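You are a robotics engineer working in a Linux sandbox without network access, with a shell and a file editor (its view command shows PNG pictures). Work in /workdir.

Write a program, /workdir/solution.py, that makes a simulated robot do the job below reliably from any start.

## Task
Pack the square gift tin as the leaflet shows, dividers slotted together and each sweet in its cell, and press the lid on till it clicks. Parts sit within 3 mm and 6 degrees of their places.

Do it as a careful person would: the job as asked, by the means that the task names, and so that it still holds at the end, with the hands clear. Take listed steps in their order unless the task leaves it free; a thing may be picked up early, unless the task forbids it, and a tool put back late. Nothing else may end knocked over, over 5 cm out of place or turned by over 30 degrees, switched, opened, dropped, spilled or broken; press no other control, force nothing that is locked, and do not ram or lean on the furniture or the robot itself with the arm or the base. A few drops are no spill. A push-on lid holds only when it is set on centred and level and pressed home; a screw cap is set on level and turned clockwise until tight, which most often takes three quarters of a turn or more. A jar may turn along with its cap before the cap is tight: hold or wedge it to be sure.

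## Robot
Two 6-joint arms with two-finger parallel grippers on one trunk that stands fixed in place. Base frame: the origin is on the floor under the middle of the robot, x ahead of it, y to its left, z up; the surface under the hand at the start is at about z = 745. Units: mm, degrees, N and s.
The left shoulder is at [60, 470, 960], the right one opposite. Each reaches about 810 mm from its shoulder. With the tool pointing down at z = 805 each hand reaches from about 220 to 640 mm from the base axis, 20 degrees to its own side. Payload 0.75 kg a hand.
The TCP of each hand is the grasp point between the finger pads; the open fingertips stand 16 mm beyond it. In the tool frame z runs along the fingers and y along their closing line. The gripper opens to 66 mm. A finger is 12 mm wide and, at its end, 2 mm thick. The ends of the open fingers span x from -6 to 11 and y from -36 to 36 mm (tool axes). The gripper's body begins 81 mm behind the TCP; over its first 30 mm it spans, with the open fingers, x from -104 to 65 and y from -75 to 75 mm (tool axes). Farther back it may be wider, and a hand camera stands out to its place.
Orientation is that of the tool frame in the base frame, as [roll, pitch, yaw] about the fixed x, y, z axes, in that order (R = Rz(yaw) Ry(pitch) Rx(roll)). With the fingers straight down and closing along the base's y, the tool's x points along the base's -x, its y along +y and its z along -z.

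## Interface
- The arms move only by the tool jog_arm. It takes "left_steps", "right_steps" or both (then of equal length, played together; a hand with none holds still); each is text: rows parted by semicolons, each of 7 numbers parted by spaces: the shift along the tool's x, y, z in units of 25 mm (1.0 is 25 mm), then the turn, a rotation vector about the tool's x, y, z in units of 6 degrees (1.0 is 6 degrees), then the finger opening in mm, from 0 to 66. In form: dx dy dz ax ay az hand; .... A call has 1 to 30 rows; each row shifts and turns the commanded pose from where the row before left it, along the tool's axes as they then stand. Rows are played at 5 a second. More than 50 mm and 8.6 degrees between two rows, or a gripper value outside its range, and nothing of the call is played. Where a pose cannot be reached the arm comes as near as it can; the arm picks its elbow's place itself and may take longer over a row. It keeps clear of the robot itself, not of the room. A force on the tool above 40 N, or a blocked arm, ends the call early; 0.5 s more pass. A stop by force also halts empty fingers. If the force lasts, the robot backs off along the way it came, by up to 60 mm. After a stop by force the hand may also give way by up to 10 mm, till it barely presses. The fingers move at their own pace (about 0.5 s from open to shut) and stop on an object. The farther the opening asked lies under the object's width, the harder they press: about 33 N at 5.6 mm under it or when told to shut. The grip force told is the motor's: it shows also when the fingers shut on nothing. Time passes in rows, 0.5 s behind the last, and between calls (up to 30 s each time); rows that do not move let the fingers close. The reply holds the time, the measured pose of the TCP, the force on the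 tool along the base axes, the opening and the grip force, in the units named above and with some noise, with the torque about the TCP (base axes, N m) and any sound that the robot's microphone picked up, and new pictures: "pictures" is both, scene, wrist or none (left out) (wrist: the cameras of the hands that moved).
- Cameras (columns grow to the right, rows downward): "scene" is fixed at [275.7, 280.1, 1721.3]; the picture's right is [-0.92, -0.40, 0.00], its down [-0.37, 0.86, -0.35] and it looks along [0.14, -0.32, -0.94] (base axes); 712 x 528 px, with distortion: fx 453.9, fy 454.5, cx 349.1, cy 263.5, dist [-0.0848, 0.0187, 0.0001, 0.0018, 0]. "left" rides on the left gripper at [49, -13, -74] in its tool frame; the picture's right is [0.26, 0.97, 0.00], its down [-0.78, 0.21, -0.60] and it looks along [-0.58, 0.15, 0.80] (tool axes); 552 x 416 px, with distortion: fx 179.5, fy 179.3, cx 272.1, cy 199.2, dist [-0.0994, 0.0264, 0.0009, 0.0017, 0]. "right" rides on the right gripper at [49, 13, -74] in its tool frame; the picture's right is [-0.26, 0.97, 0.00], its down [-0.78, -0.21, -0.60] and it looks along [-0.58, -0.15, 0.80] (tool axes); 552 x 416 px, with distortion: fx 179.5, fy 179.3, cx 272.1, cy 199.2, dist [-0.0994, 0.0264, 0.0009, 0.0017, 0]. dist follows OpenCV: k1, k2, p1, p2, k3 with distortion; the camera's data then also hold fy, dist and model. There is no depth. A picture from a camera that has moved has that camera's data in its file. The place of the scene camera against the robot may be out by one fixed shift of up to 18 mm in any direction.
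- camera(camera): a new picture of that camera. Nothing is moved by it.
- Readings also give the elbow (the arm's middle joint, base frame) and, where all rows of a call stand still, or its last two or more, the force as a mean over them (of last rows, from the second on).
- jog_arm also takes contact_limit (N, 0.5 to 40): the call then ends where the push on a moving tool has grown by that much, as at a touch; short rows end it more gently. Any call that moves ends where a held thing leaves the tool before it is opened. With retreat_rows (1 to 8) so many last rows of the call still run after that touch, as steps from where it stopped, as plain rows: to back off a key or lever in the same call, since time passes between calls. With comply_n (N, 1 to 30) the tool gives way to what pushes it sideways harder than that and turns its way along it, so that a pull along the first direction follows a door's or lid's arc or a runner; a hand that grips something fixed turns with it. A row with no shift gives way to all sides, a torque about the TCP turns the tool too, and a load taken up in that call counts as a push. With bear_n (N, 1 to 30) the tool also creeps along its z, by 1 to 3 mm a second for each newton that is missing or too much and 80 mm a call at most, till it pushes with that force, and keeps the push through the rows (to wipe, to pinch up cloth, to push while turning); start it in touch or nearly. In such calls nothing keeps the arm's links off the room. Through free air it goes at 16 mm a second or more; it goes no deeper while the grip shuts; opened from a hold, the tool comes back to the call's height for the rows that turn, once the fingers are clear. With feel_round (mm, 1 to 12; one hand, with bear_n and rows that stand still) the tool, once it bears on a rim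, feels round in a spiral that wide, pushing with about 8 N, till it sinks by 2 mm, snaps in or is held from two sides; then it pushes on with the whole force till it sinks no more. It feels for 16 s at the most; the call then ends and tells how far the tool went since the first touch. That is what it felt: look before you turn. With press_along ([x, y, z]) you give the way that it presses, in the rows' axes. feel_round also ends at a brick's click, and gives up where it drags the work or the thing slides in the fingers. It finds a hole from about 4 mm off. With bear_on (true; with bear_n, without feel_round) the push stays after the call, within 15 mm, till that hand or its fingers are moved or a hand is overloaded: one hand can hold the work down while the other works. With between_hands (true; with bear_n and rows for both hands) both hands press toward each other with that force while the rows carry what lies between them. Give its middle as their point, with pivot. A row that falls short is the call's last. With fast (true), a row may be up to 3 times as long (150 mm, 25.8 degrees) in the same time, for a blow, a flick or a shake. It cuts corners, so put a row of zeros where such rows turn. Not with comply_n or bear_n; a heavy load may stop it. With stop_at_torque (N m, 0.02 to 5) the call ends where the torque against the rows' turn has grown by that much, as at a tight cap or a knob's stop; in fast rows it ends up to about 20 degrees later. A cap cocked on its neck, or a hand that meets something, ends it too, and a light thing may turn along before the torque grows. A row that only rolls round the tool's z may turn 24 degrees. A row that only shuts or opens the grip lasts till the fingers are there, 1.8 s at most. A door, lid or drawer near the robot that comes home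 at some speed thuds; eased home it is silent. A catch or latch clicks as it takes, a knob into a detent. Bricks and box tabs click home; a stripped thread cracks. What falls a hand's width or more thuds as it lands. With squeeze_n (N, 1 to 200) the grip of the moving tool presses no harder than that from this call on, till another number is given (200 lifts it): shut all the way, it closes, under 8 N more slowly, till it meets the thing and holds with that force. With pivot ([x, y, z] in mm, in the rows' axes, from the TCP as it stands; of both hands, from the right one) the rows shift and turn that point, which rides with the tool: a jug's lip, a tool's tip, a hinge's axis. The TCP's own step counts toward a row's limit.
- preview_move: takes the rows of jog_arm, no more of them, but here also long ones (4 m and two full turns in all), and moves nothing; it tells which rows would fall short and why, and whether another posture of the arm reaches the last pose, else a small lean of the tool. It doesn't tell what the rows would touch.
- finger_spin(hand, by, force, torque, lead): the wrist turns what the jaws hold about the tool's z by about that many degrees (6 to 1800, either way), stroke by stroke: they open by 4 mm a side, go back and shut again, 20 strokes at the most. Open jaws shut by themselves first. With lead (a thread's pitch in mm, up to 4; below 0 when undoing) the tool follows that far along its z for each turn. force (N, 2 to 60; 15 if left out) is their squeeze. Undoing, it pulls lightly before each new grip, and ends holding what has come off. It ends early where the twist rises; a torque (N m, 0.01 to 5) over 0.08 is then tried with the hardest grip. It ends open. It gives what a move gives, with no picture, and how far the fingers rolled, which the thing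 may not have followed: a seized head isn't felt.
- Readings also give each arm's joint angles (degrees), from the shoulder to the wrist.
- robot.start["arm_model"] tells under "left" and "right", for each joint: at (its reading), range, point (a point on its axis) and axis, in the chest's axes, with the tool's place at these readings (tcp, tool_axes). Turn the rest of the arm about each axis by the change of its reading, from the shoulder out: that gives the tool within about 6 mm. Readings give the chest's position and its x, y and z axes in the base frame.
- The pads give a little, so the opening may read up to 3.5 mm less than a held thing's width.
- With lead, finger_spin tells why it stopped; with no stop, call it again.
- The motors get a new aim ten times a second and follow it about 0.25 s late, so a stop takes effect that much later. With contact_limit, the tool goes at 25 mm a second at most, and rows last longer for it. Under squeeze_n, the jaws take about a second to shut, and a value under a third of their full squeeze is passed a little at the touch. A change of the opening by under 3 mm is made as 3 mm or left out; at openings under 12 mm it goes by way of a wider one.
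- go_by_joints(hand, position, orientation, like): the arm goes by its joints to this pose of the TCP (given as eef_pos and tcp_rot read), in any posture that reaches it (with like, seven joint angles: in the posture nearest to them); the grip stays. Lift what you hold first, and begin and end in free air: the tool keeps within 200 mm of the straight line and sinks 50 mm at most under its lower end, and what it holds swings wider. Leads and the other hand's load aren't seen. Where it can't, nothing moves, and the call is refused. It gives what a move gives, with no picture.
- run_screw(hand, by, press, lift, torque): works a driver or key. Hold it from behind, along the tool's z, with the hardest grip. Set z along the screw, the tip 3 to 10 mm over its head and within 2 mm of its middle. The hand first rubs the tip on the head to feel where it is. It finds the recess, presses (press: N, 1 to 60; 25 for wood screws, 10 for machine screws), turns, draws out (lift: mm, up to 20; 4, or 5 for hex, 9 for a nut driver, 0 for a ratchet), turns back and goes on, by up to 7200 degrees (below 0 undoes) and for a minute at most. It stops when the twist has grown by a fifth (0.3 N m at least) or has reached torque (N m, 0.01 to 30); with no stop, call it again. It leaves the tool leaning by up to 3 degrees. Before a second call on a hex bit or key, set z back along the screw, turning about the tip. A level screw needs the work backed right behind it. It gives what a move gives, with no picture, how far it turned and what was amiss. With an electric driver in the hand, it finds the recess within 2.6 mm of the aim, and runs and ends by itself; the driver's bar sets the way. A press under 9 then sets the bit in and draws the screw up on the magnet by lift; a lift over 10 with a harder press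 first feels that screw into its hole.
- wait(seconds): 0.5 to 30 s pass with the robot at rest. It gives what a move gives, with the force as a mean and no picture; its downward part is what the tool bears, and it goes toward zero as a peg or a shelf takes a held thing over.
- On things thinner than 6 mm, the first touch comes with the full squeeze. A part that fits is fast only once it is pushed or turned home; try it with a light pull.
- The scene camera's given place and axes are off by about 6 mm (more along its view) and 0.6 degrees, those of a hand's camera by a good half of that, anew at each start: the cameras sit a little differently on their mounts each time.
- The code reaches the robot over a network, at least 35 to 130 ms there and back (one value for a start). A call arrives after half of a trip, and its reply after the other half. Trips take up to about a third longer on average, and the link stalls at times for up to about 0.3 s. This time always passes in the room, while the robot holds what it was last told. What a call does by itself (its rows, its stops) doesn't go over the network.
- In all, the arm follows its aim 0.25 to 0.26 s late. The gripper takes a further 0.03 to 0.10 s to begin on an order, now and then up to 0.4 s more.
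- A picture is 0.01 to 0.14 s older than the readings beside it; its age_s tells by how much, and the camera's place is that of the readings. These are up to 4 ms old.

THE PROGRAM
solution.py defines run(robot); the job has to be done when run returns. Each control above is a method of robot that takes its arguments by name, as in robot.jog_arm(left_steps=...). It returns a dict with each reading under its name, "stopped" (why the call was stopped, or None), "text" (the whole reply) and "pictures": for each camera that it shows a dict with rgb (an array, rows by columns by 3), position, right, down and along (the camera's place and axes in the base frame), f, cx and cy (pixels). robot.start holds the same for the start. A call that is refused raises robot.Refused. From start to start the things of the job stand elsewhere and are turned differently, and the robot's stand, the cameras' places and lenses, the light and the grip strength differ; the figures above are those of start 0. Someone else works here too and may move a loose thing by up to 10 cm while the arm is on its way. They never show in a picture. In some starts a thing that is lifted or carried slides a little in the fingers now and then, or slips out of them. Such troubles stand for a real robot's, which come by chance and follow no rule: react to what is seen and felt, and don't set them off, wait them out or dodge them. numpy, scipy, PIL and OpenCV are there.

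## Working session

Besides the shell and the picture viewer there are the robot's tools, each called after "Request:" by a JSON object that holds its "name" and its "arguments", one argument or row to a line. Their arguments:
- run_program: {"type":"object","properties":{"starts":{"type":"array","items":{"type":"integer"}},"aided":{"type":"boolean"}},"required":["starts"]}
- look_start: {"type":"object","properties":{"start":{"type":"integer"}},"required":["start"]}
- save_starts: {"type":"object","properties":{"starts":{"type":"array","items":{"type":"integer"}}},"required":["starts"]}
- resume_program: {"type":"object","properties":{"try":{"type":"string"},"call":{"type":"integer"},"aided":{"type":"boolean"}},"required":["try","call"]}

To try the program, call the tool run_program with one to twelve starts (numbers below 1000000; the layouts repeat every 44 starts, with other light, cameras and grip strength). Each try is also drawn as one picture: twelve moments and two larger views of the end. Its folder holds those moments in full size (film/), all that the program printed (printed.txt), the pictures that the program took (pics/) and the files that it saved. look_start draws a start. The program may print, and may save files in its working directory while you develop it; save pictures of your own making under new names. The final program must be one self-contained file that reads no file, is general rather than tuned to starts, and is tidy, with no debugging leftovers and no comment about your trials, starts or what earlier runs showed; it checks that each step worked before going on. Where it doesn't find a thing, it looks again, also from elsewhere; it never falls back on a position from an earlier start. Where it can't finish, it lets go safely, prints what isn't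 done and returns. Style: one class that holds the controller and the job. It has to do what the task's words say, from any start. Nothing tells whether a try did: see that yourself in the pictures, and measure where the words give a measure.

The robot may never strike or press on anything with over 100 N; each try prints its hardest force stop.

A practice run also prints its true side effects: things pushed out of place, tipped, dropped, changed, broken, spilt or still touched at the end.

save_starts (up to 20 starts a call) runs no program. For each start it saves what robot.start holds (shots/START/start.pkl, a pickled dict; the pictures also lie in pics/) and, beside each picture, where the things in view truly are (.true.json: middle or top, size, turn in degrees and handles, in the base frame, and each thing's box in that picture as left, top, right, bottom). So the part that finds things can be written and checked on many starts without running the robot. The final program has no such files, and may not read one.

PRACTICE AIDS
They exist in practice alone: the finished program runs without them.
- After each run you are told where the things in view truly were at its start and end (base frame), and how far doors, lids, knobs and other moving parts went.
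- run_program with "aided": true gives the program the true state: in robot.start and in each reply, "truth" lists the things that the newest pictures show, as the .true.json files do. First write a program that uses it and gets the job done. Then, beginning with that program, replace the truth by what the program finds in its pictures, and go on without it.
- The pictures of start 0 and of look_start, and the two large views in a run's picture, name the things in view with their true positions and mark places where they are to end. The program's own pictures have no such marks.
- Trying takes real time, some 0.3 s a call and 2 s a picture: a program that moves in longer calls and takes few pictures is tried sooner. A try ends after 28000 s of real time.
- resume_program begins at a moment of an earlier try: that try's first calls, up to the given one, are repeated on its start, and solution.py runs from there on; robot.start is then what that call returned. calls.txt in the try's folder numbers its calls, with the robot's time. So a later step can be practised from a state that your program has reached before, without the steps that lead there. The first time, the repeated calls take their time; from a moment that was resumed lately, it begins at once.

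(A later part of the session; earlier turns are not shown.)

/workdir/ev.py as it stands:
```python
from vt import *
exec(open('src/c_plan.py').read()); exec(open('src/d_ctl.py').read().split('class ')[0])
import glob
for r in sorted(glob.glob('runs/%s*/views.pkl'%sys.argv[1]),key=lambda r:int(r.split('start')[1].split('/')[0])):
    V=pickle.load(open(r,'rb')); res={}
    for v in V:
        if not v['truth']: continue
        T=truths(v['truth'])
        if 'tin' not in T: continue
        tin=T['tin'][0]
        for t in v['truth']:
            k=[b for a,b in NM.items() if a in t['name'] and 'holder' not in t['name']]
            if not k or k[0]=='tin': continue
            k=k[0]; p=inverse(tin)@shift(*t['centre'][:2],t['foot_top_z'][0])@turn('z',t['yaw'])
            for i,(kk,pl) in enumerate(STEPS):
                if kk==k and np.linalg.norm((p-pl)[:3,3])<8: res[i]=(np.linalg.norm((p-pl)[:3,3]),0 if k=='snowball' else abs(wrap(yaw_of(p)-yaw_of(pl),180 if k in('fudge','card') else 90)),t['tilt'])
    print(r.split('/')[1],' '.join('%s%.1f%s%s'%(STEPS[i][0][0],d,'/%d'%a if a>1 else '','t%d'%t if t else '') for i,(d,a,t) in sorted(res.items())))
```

Request:
{"name": "run_program", "arguments": {
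  "starts": [93,94,95,96,97,98,99,100,101,102,103,104],
  "aided": true
}}

```text
start 93: the program ran to its end; ended at 1169 s after 663 calls; force stops 0; side effects: none; picture: runs/028_start93/film.png
truly, at the start (base frame, mm): square gift tin middle [454.0, 76.0, 772.0], turned -14.0 degrees; card divider middle [281.0, 309.0, 767.0], turned -84.0 degrees; card divider middle [320.0, 314.0, 767.0], turned -84.0 degrees; card divider middle [360.0, 318.0, 767.0], turned -84.0 degrees; card divider middle [400.0, 323.0, 767.0], turned -84.0 degrees; pecan fudge square middle [407.0, -132.0, 762.0], turned -111.0 degrees; pecan fudge square middle [447.0, -237.0, 762.0], turned -104.0 degrees; pecan fudge square middle [531.0, -163.0, 762.0], turned -97.0 degrees; pecan fudge square middle [502.0, -280.0, 762.0], turned -111.0 degrees; snowball cookie middle [393.0, -191.0, 765.0], turned -104.0 degrees; snowball cookie middle [462.0, -175.0, 765.0], turned -97.0 degrees; snowball cookie middle [517.0, -221.0, 765.0], turned -111.0 degrees; snowball cookie middle [571.0, -268.0, 765.0], turned -104.0 degrees; blondie square middle [378.0, -249.0, 758.0], turned -97.0 degrees; blondie square middle [587.0, -206.0, 758.0], turned -111.0 degrees; square tin lid middle [550.0, 316.0, 767.0], turned -90.0 degrees
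truly, at the end (base frame, mm): square gift tin middle [340.0, 36.0, 772.0], turned 1.0 degrees; square tin lid middle [340.0, 36.0, 808.0], turned -89.0 degrees; divider holder middle [338.0, 316.0, 753.0], turned -83.0 degrees; green gumdrop middle [362.0, 606.0, 770.0], turned -90.0 degrees; lollipop middle [482.0, 612.0, 781.0], turned -90.0 degrees; red gumdrop middle [422.0, 606.0, 770.0], turned -90.0 degrees; yellow gumdrop middle [392.0, 654.0, 770.0], turned -90.0 degrees; lollipop middle [547.0, 612.0, 781.0], turned -90.0 degrees; candy board middle [462.0, 630.0, 754.0], turned -90.0 degrees; oblong serving dish middle [486.0, -214.0, 750.0], turned -104.0 degrees; peppermint stick middle [514.0, 655.0, 768.0], turned -90.0 degrees; green tree cookie middle [402.0, 750.0, 788.0], turned -90.0 degrees; green tree cookie middle [452.0, 750.0, 788.0], turned -90.0 degrees; white tree cookie middle [502.0, 750.0, 796.0], turned -90.0 degrees; short slotted holder middle [477.0, 750.0, 753.0], turned -90.0 degrees; white tree cookie middle [552.0, 750.0, 796.0], turned -90.0 degrees
The tin is packed and its lid has clicked.
calls 663 sim 1169 real 1183

start 94: the program ran to its end; ended at 1326 s after 758 calls; force stops 0; side effects: none; picture: runs/028_start94/film.png
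truly, at the start (base frame, mm): 
truly, at the end (base frame, mm): square gift tin middle [380.0, 15.0, 772.0], turned 1.0 degrees; square tin lid middle [380.0, 15.0, 808.0], turned -89.0 degrees; divider holder middle [420.0, 324.0, 753.0], turned -96.0 degrees; green gumdrop middle [412.0, 606.0, 770.0], turned -90.0 degrees; red gumdrop middle [472.0, 606.0, 770.0], turned -90.0 degrees; lollipop middle [532.0, 612.0, 781.0], turned -90.0 degrees; yellow gumdrop middle [442.0, 654.0, 770.0], turned -90.0 degrees; candy board middle [512.0, 630.0, 754.0], turned -90.0 degrees; oblong serving dish middle [516.0, -231.0, 750.0], turned -92.0 degrees; lollipop middle [597.0, 612.0, 781.0], turned -90.0 degrees; peppermint stick middle [564.0, 655.0, 768.0], turned -90.0 degrees; green tree cookie middle [452.0, 750.0, 788.0], turned -90.0 degrees; green tree cookie middle [502.0, 750.0, 788.0], turned -90.0 degrees; white tree cookie middle [552.0, 750.0, 796.0], turned -90.0 degrees; short slotted holder middle [527.0, 750.0, 753.0], turned -90.0 degrees
#292 the right arm stopped: stopped in row 7 (right hand): the held thing left the tool
#428 the fudge is not where it was
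The tin is packed and its lid has clicked.
calls 758 sim 1326 real 1335

start 95: the program ran to its end; ended at 1623 s after 967 calls; force stops 0; side effects: none; picture: runs/028_start95/film.png
truly, at the start (base frame, mm): square gift tin middle [522.0, 40.0, 772.0], turned -80.0 degrees; card divider middle [312.0, 281.0, 767.0], turned -101.0 degrees; card divider middle [351.0, 273.0, 767.0], turned -101.0 degrees; card divider middle [390.0, 266.0, 767.0], turned -101.0 degrees; card divider middle [429.0, 258.0, 767.0], turned -101.0 degrees; pecan fudge square middle [397.0, -217.0, 762.0], turned -94.0 degrees; pecan fudge square middle [465.0, -306.0, 762.0], turned -87.0 degrees; pecan fudge square middle [525.0, -212.0, 762.0], turned -80.0 degrees; pecan fudge square middle [530.0, -332.0, 762.0], turned -94.0 degrees; snowball cookie middle [400.0, -277.0, 765.0], turned -87.0 degrees; snowball cookie middle [462.0, -242.0, 765.0], turned -80.0 degrees; snowball cookie middle [528.0, -272.0, 765.0], turned -94.0 degrees; snowball cookie middle [593.0, -301.0, 765.0], turned -87.0 degrees; blondie square middle [402.0, -337.0, 758.0], turned -80.0 degrees; blondie square middle [590.0, -237.0, 758.0], turned -94.0 degrees; square tin lid middle [595.0, 323.0, 767.0], turned -80.0 degrees
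truly, at the end (base frame, mm): square gift tin middle [342.0, -31.0, 772.0], turned -89.0 degrees; square tin lid middle [342.0, -31.0, 808.0], turned -89.0 degrees; green gumdrop middle [362.0, 556.0, 770.0], turned -90.0 degrees; lollipop middle [482.0, 562.0, 781.0], turned -90.0 degrees; red gumdrop middle [422.0, 556.0, 770.0], turned -90.0 degrees; yellow gumdrop middle [392.0, 604.0, 770.0], turned -90.0 degrees; divider holder middle [371.0, 269.0, 753.0], turned -101.0 degrees; lollipop middle [547.0, 562.0, 781.0], turned -90.0 degrees; candy board middle [462.0, 580.0, 754.0], turned -90.0 degrees; oblong serving dish middle [496.0, -273.0, 750.0], turned -87.0 degrees; peppermint stick middle [514.0, 605.0, 768.0], turned -90.0 degrees; green tree cookie middle [402.0, 700.0, 788.0], turned -90.0 degrees; green tree cookie middle [452.0, 700.0, 788.0], turned -90.0 degrees; white tree cookie middle [502.0, 700.0, 796.0], turned -90.0 degrees; short slotted holder middle [477.0, 700.0, 753.0], turned -90.0 degrees; white tree cookie middle [552.0, 700.0, 796.0], turned -90.0 degrees
#293 the divider has not gone home
#596 the right arm stopped: stopped in row 7 (right hand): the held thing left the tool
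The tin is packed and its lid has clicked.
calls 967 sim 1623 real 1604

start 96: the program ran to its end; ended at 1251 s after 715 calls; force stops 0; side effects: none; picture: runs/028_start96/film.png
truly, at the start (base frame, mm): square gift tin middle [504.0, 65.0, 772.0], turned -84.0 degrees; card divider middle [306.0, 340.0, 767.0], turned -101.0 degrees; card divider middle [345.0, 333.0, 767.0], turned -101.0 degrees; card divider middle [384.0, 325.0, 767.0], turned -101.0 degrees; card divider middle [424.0, 318.0, 767.0], turned -101.0 degrees; pecan fudge square middle [402.0, -165.0, 762.0], turned -106.0 degrees; pecan fudge square middle [451.0, -266.0, 762.0], turned -99.0 degrees; pecan fudge square middle [528.0, -184.0, 762.0], turned -92.0 degrees; pecan fudge square middle [510.0, -303.0, 762.0], turned -106.0 degrees; snowball cookie middle [393.0, -225.0, 765.0], turned -99.0 degrees; snowball cookie middle [461.0, -202.0, 765.0], turned -92.0 degrees; snowball cookie middle [519.0, -244.0, 765.0], turned -106.0 degrees; snowball cookie middle [578.0, -285.0, 765.0], turned -99.0 degrees; blondie square middle [384.0, -284.0, 758.0], turned -92.0 degrees; blondie square middle [587.0, -221.0, 758.0], turned -106.0 degrees; square tin lid middle [645.0, 407.0, 767.0], turned -90.0 degrees
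truly, at the end (base frame, mm): square gift tin middle [334.0, 9.0, 772.0], turned -90.0 degrees; square tin lid middle [334.0, 9.0, 808.0], turned 180.0 degrees; divider holder middle [363.0, 329.0, 753.0], turned -101.0 degrees; green gumdrop middle [362.0, 606.0, 770.0], turned -90.0 degrees; lollipop middle [482.0, 612.0, 781.0], turned -90.0 degrees; red gumdrop middle [422.0, 606.0, 770.0], turned -90.0 degrees; yellow gumdrop middle [392.0, 654.0, 770.0], turned -90.0 degrees; lollipop middle [547.0, 612.0, 781.0], turned -90.0 degrees; candy board middle [462.0, 630.0, 754.0], turned -90.0 degrees; oblong serving dish middle [488.0, -239.0, 750.0], turned -99.0 degrees; peppermint stick middle [514.0, 655.0, 768.0], turned -90.0 degrees; green tree cookie middle [402.0, 750.0, 788.0], turned -90.0 degrees; green tree cookie middle [452.0, 750.0, 788.0], turned -90.0 degrees; white tree cookie middle [502.0, 750.0, 796.0], turned -90.0 degrees; short slotted holder middle [477.0, 750.0, 753.0], turned -90.0 degrees; white tree cookie middle [552.0, 750.0, 796.0], turned -90.0 degrees
#434 the right arm stopped: stopped in row 10 (right hand): the held thing left the tool
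The tin is packed and its lid has clicked.
calls 715 sim 1251 real 1198

start 97: the program ran to its end; ended at 1248 s after 694 calls; force stops 0; side effects: none; picture: runs/028_start97/film.png
truly, at the start (base frame, mm): square gift tin middle [427.0, -123.0, 772.0], turned -91.0 degrees; card divider middle [288.0, 194.0, 767.0], turned -87.0 degrees; card divider middle [327.0, 196.0, 767.0], turned -87.0 degrees; card divider middle [367.0, 198.0, 767.0], turned -87.0 degrees; card divider middle [407.0, 200.0, 767.0], turned -87.0 degrees; pecan fudge square middle [410.0, -321.0, 762.0], turned -92.0 degrees; pecan fudge square middle [481.0, -407.0, 762.0], turned -85.0 degrees; pecan fudge square middle [537.0, -310.0, 762.0], turned -78.0 degrees; pecan fudge square middle [548.0, -429.0, 762.0], turned -92.0 degrees; snowball cookie middle [415.0, -381.0, 765.0], turned -85.0 degrees; snowball cookie middle [476.0, -343.0, 765.0], turned -78.0 degrees; snowball cookie middle [542.0, -370.0, 765.0], turned -92.0 degrees; snowball cookie middle [609.0, -396.0, 765.0], turned -85.0 degrees; blondie square middle [420.0, -440.0, 758.0], turned -78.0 degrees; blondie square middle [603.0, -332.0, 758.0], turned -92.0 degrees; square tin lid middle [543.0, 118.0, 767.0], turned -88.0 degrees
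truly, at the end (base frame, mm): square gift tin middle [317.0, -88.0, 772.0], turned -91.0 degrees; square tin lid middle [317.0, -88.0, 808.0], turned -91.0 degrees; green gumdrop middle [362.0, 456.0, 770.0], turned -90.0 degrees; lollipop middle [482.0, 462.0, 781.0], turned -90.0 degrees; red gumdrop middle [422.0, 456.0, 770.0], turned -90.0 degrees; yellow gumdrop middle [392.0, 504.0, 770.0], turned -90.0 degrees; candy board middle [462.0, 480.0, 754.0], turned -90.0 degrees; lollipop middle [547.0, 462.0, 781.0], turned -90.0 degrees; green tree cookie middle [402.0, 600.0, 788.0], turned -90.0 degrees; peppermint stick middle [514.0, 505.0, 768.0], turned -90.0 degrees; green tree cookie middle [452.0, 600.0, 788.0], turned -90.0 degrees; oblong serving dish middle [511.0, -372.0, 750.0], turned -85.0 degrees; white tree cookie middle [502.0, 600.0, 796.0], turned -90.0 degrees; short slotted holder middle [477.0, 600.0, 753.0], turned -90.0 degrees; white tree cookie middle [552.0, 600.0, 796.0], turned -90.0 degrees; divider holder middle [346.0, 197.0, 753.0], turned -87.0 degrees
#262 the tin is not where it was
The tin is packed and its lid has clicked.
calls 694 sim 1248 real 1248

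start 98: the program ran to its end; ended at 1405 s after 811 calls; force stops 0; side effects: none; picture: runs/028_start98/film.png
truly, at the start (base frame, mm): square gift tin middle [550.0, 34.0, 772.0], turned -63.0 degrees; card divider middle [396.0, 319.0, 767.0], turned -93.0 degrees; card divider middle [435.0, 317.0, 767.0], turned -93.0 degrees; card divider middle [475.0, 314.0, 767.0], turned -93.0 degrees; card divider middle [515.0, 312.0, 767.0], turned -93.0 degrees; pecan fudge square middle [485.0, -197.0, 762.0], turned -94.0 degrees; pecan fudge square middle [553.0, -286.0, 762.0], turned -87.0 degrees; pecan fudge square middle [613.0, -191.0, 762.0], turned -80.0 degrees; pecan fudge square middle [618.0, -311.0, 762.0], turned -94.0 degrees; snowball cookie middle [488.0, -257.0, 765.0], turned -87.0 degrees; snowball cookie middle [550.0, -222.0, 765.0], turned -80.0 degrees; snowball cookie middle [615.0, -251.0, 765.0], turned -94.0 degrees; snowball cookie middle [681.0, -280.0, 765.0], turned -87.0 degrees; blondie square middle [490.0, -317.0, 758.0], turned -80.0 degrees; blondie square middle [678.0, -216.0, 758.0], turned -94.0 degrees; square tin lid middle [650.0, 330.0, 767.0], turned -94.0 degrees
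truly, at the end (base frame, mm): square gift tin middle [419.0, 20.0, 772.0], turned -92.0 degrees; square tin lid middle [419.0, 20.0, 808.0], turned -92.0 degrees; green gumdrop middle [462.0, 556.0, 770.0], turned -90.0 degrees; divider holder middle [455.0, 316.0, 753.0], turned -94.0 degrees; red gumdrop middle [522.0, 556.0, 770.0], turned -90.0 degrees; yellow gumdrop middle [492.0, 604.0, 770.0], turned -90.0 degrees; lollipop middle [582.0, 562.0, 781.0], turned -90.0 degrees; candy board middle [562.0, 580.0, 754.0], turned -90.0 degrees; lollipop middle [647.0, 562.0, 781.0], turned -90.0 degrees; green tree cookie middle [502.0, 700.0, 788.0], turned -90.0 degrees; peppermint stick middle [614.0, 605.0, 768.0], turned -90.0 degrees; oblong serving dish middle [583.0, -253.0, 750.0], turned -87.0 degrees; green tree cookie middle [552.0, 700.0, 788.0], turned -90.0 degrees; white tree cookie middle [602.0, 700.0, 796.0], turned -90.0 degrees; short slotted holder middle [577.0, 700.0, 753.0], turned -90.0 degrees
The tin is packed and its lid has clicked.
calls 811 sim 1405 real 1321

start 99: the program ran to its end; ended at 1346 s after 765 calls; force stops 0; side effects: none; picture: runs/028_start99/film.png
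truly, at the start (base frame, mm): 
truly, at the end (base frame, mm): square gift tin middle [374.0, 7.0, 772.0], turned -90.0 degrees; square tin lid middle [374.0, 7.0, 808.0], turned -90.0 degrees; green gumdrop middle [412.0, 556.0, 770.0], turned -90.0 degrees; red gumdrop middle [472.0, 556.0, 770.0], turned -90.0 degrees; divider holder middle [385.0, 271.0, 753.0], turned -89.0 degrees; lollipop middle [532.0, 562.0, 781.0], turned -90.0 degrees; yellow gumdrop middle [442.0, 604.0, 770.0], turned -90.0 degrees; candy board middle [512.0, 580.0, 754.0], turned -90.0 degrees; lollipop middle [597.0, 562.0, 781.0], turned -90.0 degrees; oblong serving dish middle [521.0, -267.0, 750.0], turned -84.0 degrees; peppermint stick middle [564.0, 605.0, 768.0], turned -90.0 degrees; green tree cookie middle [452.0, 700.0, 788.0], turned -90.0 degrees; green tree cookie middle [502.0, 700.0, 788.0], turned -90.0 degrees; white tree cookie middle [552.0, 700.0, 796.0], turned -90.0 degrees; short slotted holder middle [527.0, 700.0, 753.0], turned -90.0 degrees; white tree cookie middle [602.0, 700.0, 796.0], turned -90.0 degrees
#649 the snowball is not where it was
The tin is packed and its lid has clicked.
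calls 765 sim 1346 real 1294

start 100: the program ran to its end; ended at 1588 s after 906 calls; force stops 0; side effects: none; picture: runs/028_start100/film.png
truly, at the start (base frame, mm): square gift tin middle [526.0, 68.0, 772.0], turned -143.0 degrees; card divider middle [403.0, 377.0, 767.0], turned -88.0 degrees; card divider middle [443.0, 379.0, 767.0], turned -88.0 degrees; card divider middle [483.0, 381.0, 767.0], turned -88.0 degrees; card divider middle [523.0, 382.0, 767.0], turned -88.0 degrees; pecan fudge square middle [430.0, -149.0, 762.0], turned -102.0 degrees; pecan fudge square middle [486.0, -246.0, 762.0], turned -95.0 degrees; pecan fudge square middle [558.0, -160.0, 762.0], turned -88.0 degrees; pecan fudge square middle [548.0, -279.0, 762.0], turned -102.0 degrees; snowball cookie middle [425.0, -209.0, 765.0], turned -95.0 degrees; snowball cookie middle [492.0, -182.0, 765.0], turned -88.0 degrees; snowball cookie middle [553.0, -220.0, 765.0], turned -102.0 degrees; snowball cookie middle [614.0, -257.0, 765.0], turned -95.0 degrees; blondie square middle [420.0, -268.0, 758.0], turned -88.0 degrees; blondie square middle [619.0, -193.0, 758.0], turned -102.0 degrees; square tin lid middle [707.0, 373.0, 767.0], turned 78.0 degrees
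truly, at the end (base frame, mm): square gift tin middle [407.0, 34.0, 772.0], turned -179.0 degrees; square tin lid middle [407.0, 34.0, 808.0], turned 1.0 degrees; divider holder middle [460.0, 380.0, 753.0], turned -88.0 degrees; green gumdrop middle [462.0, 606.0, 770.0], turned -90.0 degrees; red gumdrop middle [522.0, 606.0, 770.0], turned -90.0 degrees; lollipop middle [582.0, 612.0, 781.0], turned -90.0 degrees; yellow gumdrop middle [492.0, 654.0, 770.0], turned -90.0 degrees; oblong serving dish middle [521.0, -217.0, 750.0], turned -95.0 degrees; candy board middle [562.0, 630.0, 754.0], turned -90.0 degrees; lollipop middle [647.0, 612.0, 781.0], turned -90.0 degrees; peppermint stick middle [614.0, 655.0, 768.0], turned -90.0 degrees; green tree cookie middle [502.0, 750.0, 788.0], turned -90.0 degrees; green tree cookie middle [552.0, 750.0, 788.0], turned -90.0 degrees
The tin is packed and its lid has clicked.
calls 906 sim 1588 real 1498

start 101: the program ran to its end; ended at 1555 s after 903 calls; force stops 0; side effects: none; picture: runs/028_start101/film.png
truly, at the start (base frame, mm): square gift tin middle [405.0, 129.0, 772.0], turned -32.0 degrees; card divider middle [287.0, 413.0, 767.0], turned -96.0 degrees; card divider middle [327.0, 409.0, 767.0], turned -96.0 degrees; card divider middle [366.0, 405.0, 767.0], turned -96.0 degrees; card divider middle [406.0, 400.0, 767.0], turned -96.0 degrees; pecan fudge square middle [380.0, -76.0, 762.0], turned -120.0 degrees; pecan fudge square middle [404.0, -185.0, 762.0], turned -113.0 degrees; pecan fudge square middle [498.0, -125.0, 762.0], turned -106.0 degrees; pecan fudge square middle [452.0, -236.0, 762.0], turned -120.0 degrees; snowball cookie middle [357.0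, -131.0, 765.0], turned -113.0 degrees; snowball cookie middle [428.0, -126.0, 765.0], turned -106.0 degrees; snowball cookie middle [475.0, -180.0, 765.0], turned -120.0 degrees; snowball cookie middle [522.0, -234.0, 765.0], turned -113.0 degrees; blondie square middle [334.0, -186.0, 758.0], turned -106.0 degrees; blondie square middle [546.0, -175.0, 758.0], turned -120.0 degrees; square tin lid middle [564.0, 390.0, 767.0], turned -83.0 degrees
truly, at the end (base frame, mm): square gift tin middle [326.0, 97.0, 772.0], turned 1.0 degrees; square tin lid middle [326.0, 97.0, 808.0], turned -89.0 degrees; divider holder middle [346.0, 407.0, 753.0], turned -96.0 degrees; green gumdrop middle [362.0, 656.0, 770.0], turned -90.0 degrees; lollipop middle [482.0, 662.0, 781.0], turned -90.0 degrees; red gumdrop middle [422.0, 656.0, 770.0], turned -90.0 degrees; lollipop middle [547.0, 662.0, 781.0], turned -90.0 degrees; yellow gumdrop middle [392.0, 704.0, 770.0], turned -90.0 degrees; candy board middle [462.0, 680.0, 754.0], turned -90.0 degrees; oblong serving dish middle [445.0, -168.0, 750.0], turned -113.0 degrees; peppermint stick middle [514.0, 705.0, 768.0], turned -90.0 degrees; green tree cookie middle [402.0, 800.0, 788.0], turned -90.0 degrees; green tree cookie middle [452.0, 800.0, 788.0], turned -90.0 degrees
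#408 the fudge is not where it was
#449 the right arm stopped: stopped in row 7 (right hand): the held thing left the tool
The tin is packed and its lid has clicked.
calls 903 sim 1555 real 1490

start 102: the program ran to its end; ended at 1278 s after 696 calls; force stops 0; side effects: none; picture: runs/028_start102/film.png
truly, at the start (base frame, mm): square gift tin middle [487.0, 45.0, 772.0], turned 17.0 degrees; card divider middle [297.0, 326.0, 767.0], turned -109.0 degrees; card divider middle [335.0, 313.0, 767.0], turned -109.0 degrees; card divider middle [373.0, 300.0, 767.0], turned -109.0 degrees; card divider middle [411.0, 287.0, 767.0], turned -109.0 degrees; pecan fudge square middle [372.0, -170.0, 762.0], turned -113.0 degrees; pecan fudge square middle [409.0, -275.0, 762.0], turned -106.0 degrees; pecan fudge square middle [495.0, -204.0, 762.0], turned -99.0 degrees; pecan fudge square middle [463.0, -320.0, 762.0], turned -113.0 degrees; snowball cookie middle [356.0, -227.0, 765.0], turned -106.0 degrees; snowball cookie middle [426.0, -214.0, 765.0], turned -99.0 degrees; snowball cookie middle [479.0, -262.0, 765.0], turned -113.0 degrees; snowball cookie middle [532.0, -310.0, 765.0], turned -106.0 degrees; blondie square middle [340.0, -285.0, 758.0], turned -99.0 degrees; blondie square middle [549.0, -248.0, 758.0], turned -113.0 degrees; square tin lid middle [591.0, 370.0, 767.0], turned 21.0 degrees
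truly, at the end (base frame, mm): square gift tin middle [312.0, 2.0, 772.0], turned 1.0 degrees; square tin lid middle [312.0, 2.0, 808.0], turned 1.0 degrees; lollipop middle [432.0, 562.0, 781.0], turned -90.0 degrees; red gumdrop middle [372.0, 556.0, 770.0], turned -90.0 degrees; green gumdrop middle [312.0, 556.0, 770.0], turned -90.0 degrees; lollipop middle [497.0, 562.0, 781.0], turned -90.0 degrees; divider holder middle [354.0, 306.0, 753.0], turned -109.0 degrees; yellow gumdrop middle [342.0, 604.0, 770.0], turned -90.0 degrees; candy board middle [412.0, 580.0, 754.0], turned -90.0 degrees; peppermint stick middle [464.0, 605.0, 768.0], turned -90.0 degrees; oblong serving dish middle [448.0, -253.0, 750.0], turned -106.0 degrees; green tree cookie middle [352.0, 700.0, 788.0], turned -90.0 degrees; green tree cookie middle [402.0, 700.0, 788.0], turned -90.0 degrees; white tree cookie middle [452.0, 700.0, 796.0], turned -90.0 degrees; short slotted holder middle [427.0, 700.0, 753.0], turned -90.0 degrees; white tree cookie middle [502.0, 700.0, 796.0], turned -90.0 degrees
#64 the tin is not where it was
The tin is packed and its lid has clicked.
calls 696 sim 1278 real 1214

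start 103: the program ran to its end; ended at 1116 s after 633 calls; force stops 0; side effects: none; picture: runs/028_start103/film.png
truly, at the start (base frame, mm): 
truly, at the end (base frame, mm): square gift tin middle [333.0, 8.0, 772.0], turned -179.0 degrees; square tin lid middle [333.0, 8.0, 808.0], turned -179.0 degrees; green gumdrop middle [362.0, 556.0, 770.0], turned -90.0 degrees; lollipop middle [482.0, 562.0, 781.0], turned -90.0 degrees; red gumdrop middle [422.0, 556.0, 770.0], turned -90.0 degrees; yellow gumdrop middle [392.0, 604.0, 770.0], turned -90.0 degrees; divider holder middle [346.0, 271.0, 753.0], turned -97.0 degrees; lollipop middle [547.0, 562.0, 781.0], turned -90.0 degrees; candy board middle [462.0, 580.0, 754.0], turned -90.0 degrees; oblong serving dish middle [422.0, -230.0, 750.0], turned -92.0 degrees; peppermint stick middle [514.0, 605.0, 768.0], turned -90.0 degrees; green tree cookie middle [402.0, 700.0, 788.0], turned -90.0 degrees; green tree cookie middle [452.0, 700.0, 788.0], turned -90.0 degrees; white tree cookie middle [502.0, 700.0, 796.0], turned -90.0 degrees; short slotted holder middle [477.0, 700.0, 753.0], turned -90.0 degrees; white tree cookie middle [552.0, 700.0, 796.0], turned -90.0 degrees
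The tin is packed and its lid has clicked.
calls 633 sim 1116 real 1091

start 104: the program ran to its end; ended at 1595 s after 958 calls; force stops 0; side effects: none; picture: runs/028_start104/film.png
truly, at the start (base frame, mm): square gift tin middle [422.0, -1.0, 772.0], turned -98.0 degrees; card divider middle [280.0, 244.0, 767.0], turned -76.0 degrees; card divider middle [319.0, 254.0, 767.0], turned -76.0 degrees; card divider middle [358.0, 264.0, 767.0], turned -76.0 degrees; card divider middle [397.0, 274.0, 767.0], turned -76.0 degrees; pecan fudge square middle [313.0, -236.0, 762.0], turned -87.0 degrees; pecan fudge square middle [391.0, -316.0, 762.0], turned -80.0 degrees; pecan fudge square middle [439.0, -214.0, 762.0], turned -73.0 degrees; pecan fudge square middle [459.0, -332.0, 762.0], turned -87.0 degrees; snowball cookie middle [323.0, -295.0, 765.0], turned -80.0 degrees; snowball cookie middle [380.0, -253.0, 765.0], turned -73.0 degrees; snowball cookie middle [449.0, -273.0, 765.0], turned -87.0 degrees; snowball cookie middle [517.0, -294.0, 765.0], turned -80.0 degrees; blondie square middle [333.0, -354.0, 758.0], turned -73.0 degrees; blondie square middle [507.0, -231.0, 758.0], turned -87.0 degrees; square tin lid middle [597.0, 381.0, 767.0], turned 98.0 degrees
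truly, at the end (base frame, mm): square gift tin middle [345.0, -25.0, 772.0], turned -91.0 degrees; square tin lid middle [345.0, -25.0, 808.0], turned 89.0 degrees; lollipop middle [432.0, 562.0, 781.0], turned -90.0 degrees; red gumdrop middle [372.0, 556.0, 770.0], turned -90.0 degrees; green gumdrop middle [312.0, 556.0, 770.0], turned -90.0 degrees; lollipop middle [497.0, 562.0, 781.0], turned -90.0 degrees; yellow gumdrop middle [342.0, 604.0, 770.0], turned -90.0 degrees; candy board middle [412.0, 580.0, 754.0], turned -90.0 degrees; divider holder middle [338.0, 259.0, 753.0], turned -76.0 degrees; oblong serving dish middle [417.0, -279.0, 750.0], turned -80.0 degrees; peppermint stick middle [464.0, 605.0, 768.0], turned -90.0 degrees; green tree cookie middle [352.0, 700.0, 788.0], turned -90.0 degrees; green tree cookie middle [402.0, 700.0, 788.0], turned -90.0 degrees; white tree cookie middle [452.0, 700.0, 796.0], turned -90.0 degrees; white tree cookie middle [502.0, 700.0, 796.0], turned -90.0 degrees; short slotted holder middle [427.0, 700.0, 753.0], turned -90.0 degrees
The tin is packed and its lid has clicked.
calls 958 sim 1595 real 1478
```

```bash
cd /workdir && python ev.py 028; for s in 93 94 95 96 97 98 99 100 101 102 103 104; do echo -n "$s picks: "; grep -c PICK runs/028_start$s/log.txt; done; for s in 100 104; do echo == $s; grep -E "PICK|OFFSET|TROUBLE" runs/028_start$s/log.txt | grep -v "OFFSET card" | sed -E 's/  +/ /g' | cut -c1-130 | tail -n +6; done
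```

```text
028_start93 c0.5 c0.5 c0.5t176 c1.1t180 b0.0 b1.0/2 f1.3 f1.5 f1.3 f0.9 s1.4 s1.4 s0.0 s1.4 l1.8
028_start94 c0.5 c0.5 c0.5t176 c0.5t180 b1.4 b1.0 f2.2 f1.0 f1.3/1 f1.9 s1.4 s1.0 s1.0 s1.4 l1.5
028_start95 c0.5 c0.5 c0.5t178 c1.1t180 b1.0 b0.0 f2.1 f1.4/2 f2.2 f2.2 s1.0 s1.0 s2.2 s1.0 l1.8
028_start96 c1.0 c1.0 c0.0t179 c0.0t178 b2.2 b1.0 f1.4 f1.0 f1.0 f1.4 s1.0 s2.0 s1.0 s1.0 l1.8
028_start97 c0.5 c1.1 c0.5t176 c0.5t180 b1.0 b1.0/2 f1.0 f1.9 f0.9 f1.0 s1.4 s0.0 s1.4 s1.0 l1.8
028_start98 c0.1 c1.0 c0.1t177 c1.0t180 b1.0 b1.4 f1.0 f0.1/2 f0.1 f1.3/2 s0.1 s1.0 s1.0 s1.1 l1.8
028_start99 c0.0 c1.0 c1.0t180 c1.0t178 b1.0 b2.2 f2.2 f1.0 f0.0 f1.4 s1.0 s0.0 s2.2 s0.0 l1.8
028_start100 c0.1 c1.0 c1.0t180 c0.1t180 b1.0 b0.0 f1.3 f2.4/1 f2.3 f1.3 s1.1 s0.1 s1.0 s0.1 l1.8
028_start101 c1.1 c1.1 c0.5t180 c0.5t180 b1.0 b2.0/2 f1.9 f1.5 f1.0 f1.3 s1.0 s2.2 s1.5 s1.4 l1.5
028_start102 c1.1 c1.1 c0.5t179 c0.5t177 b1.0 b1.0/2 f1.4 f0.9 f0.9 f2.2 s1.4 s0.0 s1.0 s1.5 l1.8
028_start103 c0.5 c1.5 c0.5/1t180 c0.5/1t180 b1.0 b1.0 f1.0 f2.2 f2.3 f2.2 s0.0 s0.0 s0.0 s1.0 l2.1
028_start104 c0.5 c0.5 c0.5t180 c0.5t180 b0.0 b1.4 f1.9 f1.5 f1.0 f2.2 s2.0 s1.0 s0.0 s0.0 l1.5
93 picks: 17
94 picks: 20
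95 picks: 26
96 picks: 18
97 picks: 18
98 picks: 21
99 picks: 21
100 picks: 25
101 picks: 22
102 picks: 19
103 picks: 16
104 picks: 27
== 100
 PICK right blondie [ 614. -192.] [0. 0.] cost 10.1 lean 16 roll 0 0 yaw 1 turn 90 notch 0.00
 OFFSET blondie [0. 0. 4.] [-1.24 -1.3 -0.22 0.08 -0.02 0.44]
 PICK left blondie [401. 34.] [0. 0.] cost 6.5 lean 0 roll 0 0 yaw -88 turn 90 notch 0.00
 OFFSET blondie [0. 0. 4.] [-0.98 0.41 0.08 -0.18 -0.01 -0.79]
 PICK right blondie [ 415. -267.] [0. 0.] cost 4.6 lean 12 roll 0 0 yaw 1 turn 90 notch 0.00
 OFFSET blondie [ 0. 0. 22.] [-0.07 1.87 0.06 -0.01 -0.03 -0.55]
 PICK left blondie [402. 38.] [0. 0.] cost 2.0 lean 4 roll 0 0 yaw -89 turn 90 notch 0.00
 OFFSET blondie [ 0. 0. 22.] [-0.08 2.39 -0.08 0.02 -0. 0.81]
 PICK left blondie [402. 38.] [0. 0.] cost 1.9 lean 4 roll 0 0 yaw -88 turn 90 notch 0.00
 OFFSET blondie [ 0. 0. 22.] [ 0.29 -1.11 0.12 -0.06 -0.03 0.16]
 OFFSET blondie [0. 0. 4.] [-0.69 0.34 0.38 -0.01 0. -0.1 ]
 OFFSET blondie [ 0. 0. 22.] [ 0.47 -0.71 1.26 0.05 -0.09 0.18]
 PICK right fudge [ 553. -158.] [-60. 0.] cost 13.2 lean 8 roll 0 3 yaw 2 turn 0 notch 0.00
 OFFSET fudge [60. 60. 4.] [-120.57 -60.5 -0.35 0.02 0.03 1.45]
 PICK left fudge [341. 34.] [60. 60.] cost 3.6 lean 0 roll 0 6 yaw 2 turn 0 notch 0.00
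 OFFSET fudge [60. 60. 4.] [-0.78 0.27 -0.41 -0.09 -0.15 0.93]
 PICK right fudge [ 543. -278.] [-60. 0.] cost 11.7 lean 4 roll 0 3 yaw -12 turn 180 notch 0.00
 OFFSET fudge [-60. 60. 4.] [ -0.26 -60.63 -0.39 0.02 -0.01 1.16]
 PICK left fudge [341. 33.] [-60. 60.] cost 3.3 lean 0 roll 0 -6 yaw 2 turn 180 notch 0.00
 OFFSET fudge [-60. 60. 4.] [ 0.87 0.85 -0.15 0.08 -0.01 -0.81]
 PICK right fudge [ 426. -149.] [ 60. -60.] cost 6.1 lean 4 roll 0 -6 yaw -12 turn -180 notch 0.00
 OFFSET fudge [ 60. -60. 4.] [-2.41 -1.59 -0.42 -0.06 -0.11 -2.21]
 PICK right fudge [461. -23.] [ 60. -60.] cost 17.1 lean 4 roll -3 -6 yaw 91 turn -180 notch 0.00
 OFFSET fudge [ 60. -60. 4.] [-1.22 -0.29 0.02 0. -0.12 -2.26]
 PICK right fudge [ 482. -246.] [-60. -60.] cost 3.5 lean 0 roll 0 6 yaw -6 turn -180 notch 0.00
 OFFSET fudge [-60. -60. 4.] [ 1.03 -0.7 -0.25 -0.02 -0.01 0.13]
 OFFSET blondie [0. 0. 4.] [-0.62 0.47 0.39 -0.01 0.01 0.21]
 OFFSET fudge [60. 60. 4.] [-0.78 1.05 -0.18 0.06 -0. 0.91]
 OFFSET fudge [-60. 60. 4.] [ 0.66 1.61 -0.15 0.04 0.13 -0.76]
 OFFSET fudge [ 60. -60. 4.] [-1.05 -1.01 -0.42 -0.29 -0.26 -0.73]
 OFFSET fudge [-60. -60. 4.] [ 1.02 -1.23 -0.3 -0.16 0.08 0.07]
 OFFSET blondie [ 0. 0. 22.] [ 0.26 -0.42 1.49 0.08 -0.13 0.63]
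 PICK right snowball [ 609. -257.] [-60. 0.] cost 11.2 lean 8 roll 0 0 yaw 15 turn -15 notch 0.00
 OFFSET snowball [ 0. 60. 4.] [-59.72 -59.52 -0.28 0. -0.04 -0.01]
 PICK left snowball [342. 33.] [ 0. 60.] cost 1.4 lean 0 roll 0 0 yaw 2 turn -105 notch 0.00
 OFFSET snowball [ 0. 60. 4.] [ 0.22 -0.55 0.18 0.05 -0.01 0.05]
 PICK right snowball [ 549. -220.] [60. 0.] cost 12.2 lean 20 roll 0 -3 yaw 30 turn 0 notch 0.00
 OFFSET snowball [60. 0. 4.] [-1.9 0.54 -0. 0.06 -0.07 0.05]
 PICK left snowball [460. 36.] [60. 0.] cost 5.5 lean 12 roll 3 0 yaw -28 turn 30 notch 0.00
 OFFSET snowball [60. 0. 4.] [ 1.34 0.5 -0.18 0.04 -0.07 0.02]
 PICK right snowball [ 487. -182.] [-60. 0.] cost 2.7 lean 4 roll 0 0 yaw 30 turn -30 notch 0.00
 OFFSET snowball [-60. 0. 4.] [ 2. 0.53 -0.21 -0.01 -0.04 -0.01]
 PICK left snowball [344. 32.] [-60. 0.] cost 1.6 lean 0 roll 0 0 yaw 2 turn -30 notch 0.00
 OFFSET snowball [-60. 0. 4.] [ 0.28 0.69 -0.2 -0.01 0.04 0.07]
 PICK right snowball [ 420. -208.] [ 0. -60.] cost 1.6 lean 4 roll 0 0 yaw 30 turn 60 notch 0.00
 OFFSET snowball [ 0. -60. 4.] [ 0.19 0.51 0.03 0.01 -0. -0.06]
 OFFSET blondie [0. 0. 4.] [-0.67 0.62 0.37 -0.03 0.01 -0.23]
 OFFSET fudge [60. 60. 4.] [-0.98 1.4 0.01 0.05 0.01 0.85]
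 OFFSET fudge [-60. 60. 4.] [ 0.44 1.9 -0.22 -0.01 0.08 -0.45]
 OFFSET fudge [ 60. -60. 4.] [-1.13 -0.63 -0.35 -0.29 -0.29 -0.6 ]
 OFFSET fudge [-60. -60. 4.] [ 0.96 -0.95 -0.24 -0.14 0.14 0.06]
 OFFSET snowball [ 0. 60. 4.] [-0.19 0.9 0.23 0.09 -0.07 -0. ]
 OFFSET snowball [60. 0. 4.] [ 1.29 0.55 0.26 0.07 -0.14 0. ]
 OFFSET snowball [-60. 0. 4.] [-0.29 0.42 -0.13 -0.04 -0.03 0. ]
 OFFSET snowball [ 0. -60. 4.] [ 0.38 0.11 0.1 -0.11 -0.04 0. ]
 OFFSET blondie [ 0. 0. 22.] [ 0.08 -0.24 1.44 0.02 -0.16 0.65]
 PICK left lid [702. 372.] [0. 0.] cost 8.2 lean 20 roll 0 0 yaw -12 turn 0 notch 0.00
== 104
 PICK right blondie [ 505. -229.] [0. 0.] cost 1.9 lean 0 roll 0 0 yaw 3 turn 0 notch 0.00
 OFFSET blondie [0. 0. 4.] [-0.79 0.29 -0.33 0.03 -0.11 0.58]
 PICK right blondie [ 332. -352.] [0. 0.] cost 1.1 lean 0 roll 0 0 yaw 16 turn 0 notch 0.00
 OFFSET blondie [ 0. 0. 22.] [ 1.71 0.12 0.61 -0.01 0.05 0.47]
 PICK right blondie [346. -20.] [0. 0.] cost 1.4 lean 4 roll 0 0 yaw 90 turn 0 notch 0.00
 OFFSET blondie [ 0. 0. 22.] [-2.48 0.58 0.03 0.04 0.11 -0.08]
 PICK right blondie [346. -24.] [0. 0.] cost 1.4 lean 4 roll 0 0 yaw 89 turn 0 notch 0.00
 OFFSET blondie [ 0. 0. 22.] [-1.53 -0.25 -0.08 -0. 0.01 -0.43]
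 OFFSET blondie [0. 0. 4.] [-0.77 0.56 0.3 0.01 -0. 0.53]
 OFFSET blondie [ 0. 0. 22.] [-2.21 -0.13 1.03 -0. -0.01 -0.57]
 PICK right blondie [346. -25.] [0. 0.] cost 1.4 lean 4 roll 0 0 yaw 89 turn 0 notch 0.00
 OFFSET blondie [ 0. 0. 22.] [-2.53 -0.06 0.31 -0.02 -0.01 -0.91]
 PICK right blondie [346. -25.] [0. 0.] cost 1.4 lean 4 roll 0 0 yaw 88 turn 0 notch 0.00
 OFFSET blondie [ 0. 0. 22.] [-0.57 1.4 -0.14 0. 0.01 -0.45]
 PICK right blondie [345. -23.] [0. 0.] cost 1.4 lean 4 roll 0 0 yaw 89 turn 0 notch 0.00
 OFFSET blondie [ 0. 0. 22.] [-0.92 0.21 0.26 -0.01 -0.04 -0.51]
 OFFSET blondie [0. 0. 4.] [ 0.05 0.61 0.33 0.01 -0.01 0.55]
 OFFSET blondie [ 0. 0. 22.] [-1.39 -0.02 0.96 -0.03 0.02 -0.65]
 PICK right fudge [ 438. -212.] [ 60. -60.] cost 7.6 lean 8 roll 0 6 yaw 17 turn 0 notch 0.00
 OFFSET fudge [ 60. -60. 4.] [-1.99 1.4 -0.46 -0.11 0.02 -0.56]
 PICK left fudge [405. 34.] [ 60. -60.] cost 8.5 lean 0 roll 3 6 yaw -91 turn -0 notch 0.00
 OFFSET fudge [ 60. -60. 4.] [ 0.7 1.75 -0.45 -0.16 -0.07 0.92]
 PICK right fudge [ 458. -330.] [60. 60.] cost 3.3 lean 0 roll 0 6 yaw 4 turn 0 notch 0.00
 OFFSET fudge [60. 60. 4.] [-1.2 1.27 -0.64 -0.13 0.01 -0.35]
 PICK left fudge [285. 36.] [60. 60.] cost 11.1 lean 0 roll -6 -6 yaw -91 turn -0 notch 0.00
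 OFFSET fudge [60. 60. 4.] [ 0.24 -0.64 -0.41 -0.02 -0.06 0.18]
 PICK right fudge [ 391. -313.] [-60. -60.] cost 3.2 lean 0 roll 0 -6 yaw 101 turn 0 notch 0.00
 OFFSET fudge [-60. -60. 4.] [-0.34 1.84 -0.53 0.04 -0.02 0.38]
 PICK right fudge [402. -85.] [-60. -60.] cost 7.9 lean 0 roll -6 -6 yaw -2 turn -0 notch 0.00
 OFFSET fudge [-60. -60. 4.] [ 0.86 1.36 -0.07 -0.11 0.13 1.21]
 PICK right fudge [ 311. -233.] [-60. 60.] cost 2.9 lean 0 roll 0 6 yaw 93 turn 0 notch 0.00
 OFFSET fudge [-60. 60. 4.] [-0.47 -0.45 -0.13 -0.11 -0.03 0.38]
 OFFSET blondie [0. 0. 4.] [ 0.1 0.27 0.4 0.01 -0.01 0.74]
 OFFSET fudge [ 60. -60. 4.] [ 1.48 1.56 -0.53 -0.13 -0.32 0.75]
 OFFSET fudge [60. 60. 4.] [ 0.77 -0.62 -0.32 -0.01 -0.06 -0.51]
 OFFSET fudge [-60. -60. 4.] [ 0.44 1.55 -0.52 -0.25 0.32 1.09]
 OFFSET fudge [-60. 60. 4.] [-1.61 -0.47 -0.46 0.04 0.13 0.69]
 OFFSET blondie [ 0. 0. 22.] [-1.39 -0.43 0.92 -0.01 0.04 -0.4 ]
 PICK left fudge [405. 36.] [ 60. -60.] cost 8.9 lean 0 roll 3 6 yaw -90 turn -0 notch 0.00
 OFFSET fudge [ 60. -60. 4.] [-0.34 2.17 -0.3 -0.12 0.01 1.24]
 PICK left fudge [403. 35.] [ 60. -60.] cost 8.3 lean 0 roll 3 6 yaw -90 turn -0 notch 0.00
 OFFSET fudge [ 60. -60. 4.] [ 0.62 2.14 -0.39 -0.16 -0.04 0.72]
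 PICK left fudge [403. 37.] [ 60. -60.] cost 8.9 lean 0 roll 3 6 yaw -91 turn -0 notch 0.00
 OFFSET fudge [ 60. -60. 4.] [ 0.36 1.27 -0.47 -0.19 -0.04 0.84]
 OFFSET blondie [0. 0. 4.] [ 0.11 -0.3 0.42 0.01 -0.01 0.51]
 OFFSET fudge [60. 60. 4.] [ 0.98 -1.51 -0.22 0. -0.16 -0.43]
 OFFSET fudge [-60. -60. 4.] [ 0.24 1.15 -0.54 -0.24 0.36 0.98]
 OFFSET fudge [-60. 60. 4.] [-1.43 -0.84 -0.47 -0.06 0.22 0.52]
 OFFSET fudge [ 60. -60. 4.] [ 1.02 1.26 -0.45 -0.06 -0.29 0.94]
 OFFSET blondie [ 0. 0. 22.] [-1.6 -1.27 0.84 -0.05 -0.01 -0.78]
 PICK right snowball [ 516. -292.] [60. 0.] cost 2.5 lean 8 roll 0 0 yaw 15 turn -15 notch 0.00
 OFFSET snowball [60. 0. 4.] [ 0.24 0.79 0.22 -0.02 -0.02 0.14]
 PICK right snowball [ 448. -271.] [ 0. -60.] cost 1.8 lean 4 roll 0 0 yaw 30 turn -120 notch 0.00
 OFFSET snowball [ 0. -60. 4.] [-0.5 -0.05 -0.07 0.03 0.03 0.06]
 PICK right snowball [ 379. -251.] [ 0. 60.] cost 0.9 lean 0 roll 0 0 yaw 30 turn -120 notch 0.00
 OFFSET snowball [ 0. 60. 4.] [-1.02 -0.83 0.2 0.02 -0.01 -0.03]
 PICK right snowball [ 321. -293.] [-60. 0.] cost 0.7 lean 0 roll 0 0 yaw 30 turn -30 notch 0.00
 OFFSET snowball [-60. 0. 4.] [ 0.67 1.17 0.15 -0.01 0.04 0.07]
 OFFSET blondie [0. 0. 4.] [ 0.09 -0.39 0.62 0.03 -0.01 0.51]
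 OFFSET fudge [60. 60. 4.] [ 0.97 -1.73 -0.19 -0.01 -0.13 -0.76]
 OFFSET fudge [-60. -60. 4.] [ 0.33 0.87 -0.49 -0.27 0.27 1. ]
 OFFSET fudge [-60. 60. 4.] [-1.46 -1.12 -0.43 0. 0.17 0.46]
 OFFSET fudge [ 60. -60. 4.] [ 1.08 1.05 -0.49 -0.04 -0.32 0.81]
 OFFSET snowball [60. 0. 4.] [ 0.24 0.63 0.15 -0.05 -0.06 -0. ]
 OFFSET snowball [ 0. -60. 4.] [-0.09 -0.21 -0.02 -0.07 0.02 0. ]
 OFFSET snowball [ 0. 60. 4.] [-0.78 -0.19 -0.28 -0.02 -0.02 -0. ]
 OFFSET snowball [-60. 0. 4.] [ 0.06 1.07 -0.03 -0.09 0.15 0. ]
 OFFSET blondie [ 0. 0. 22.] [-1.46 -1.46 1.02 -0.01 0. -0.32]
 PICK left lid [592. 383.] [0. 0.] cost 2.2 lean 8 roll 0 0 yaw -81 turn -90 notch 0.00
```

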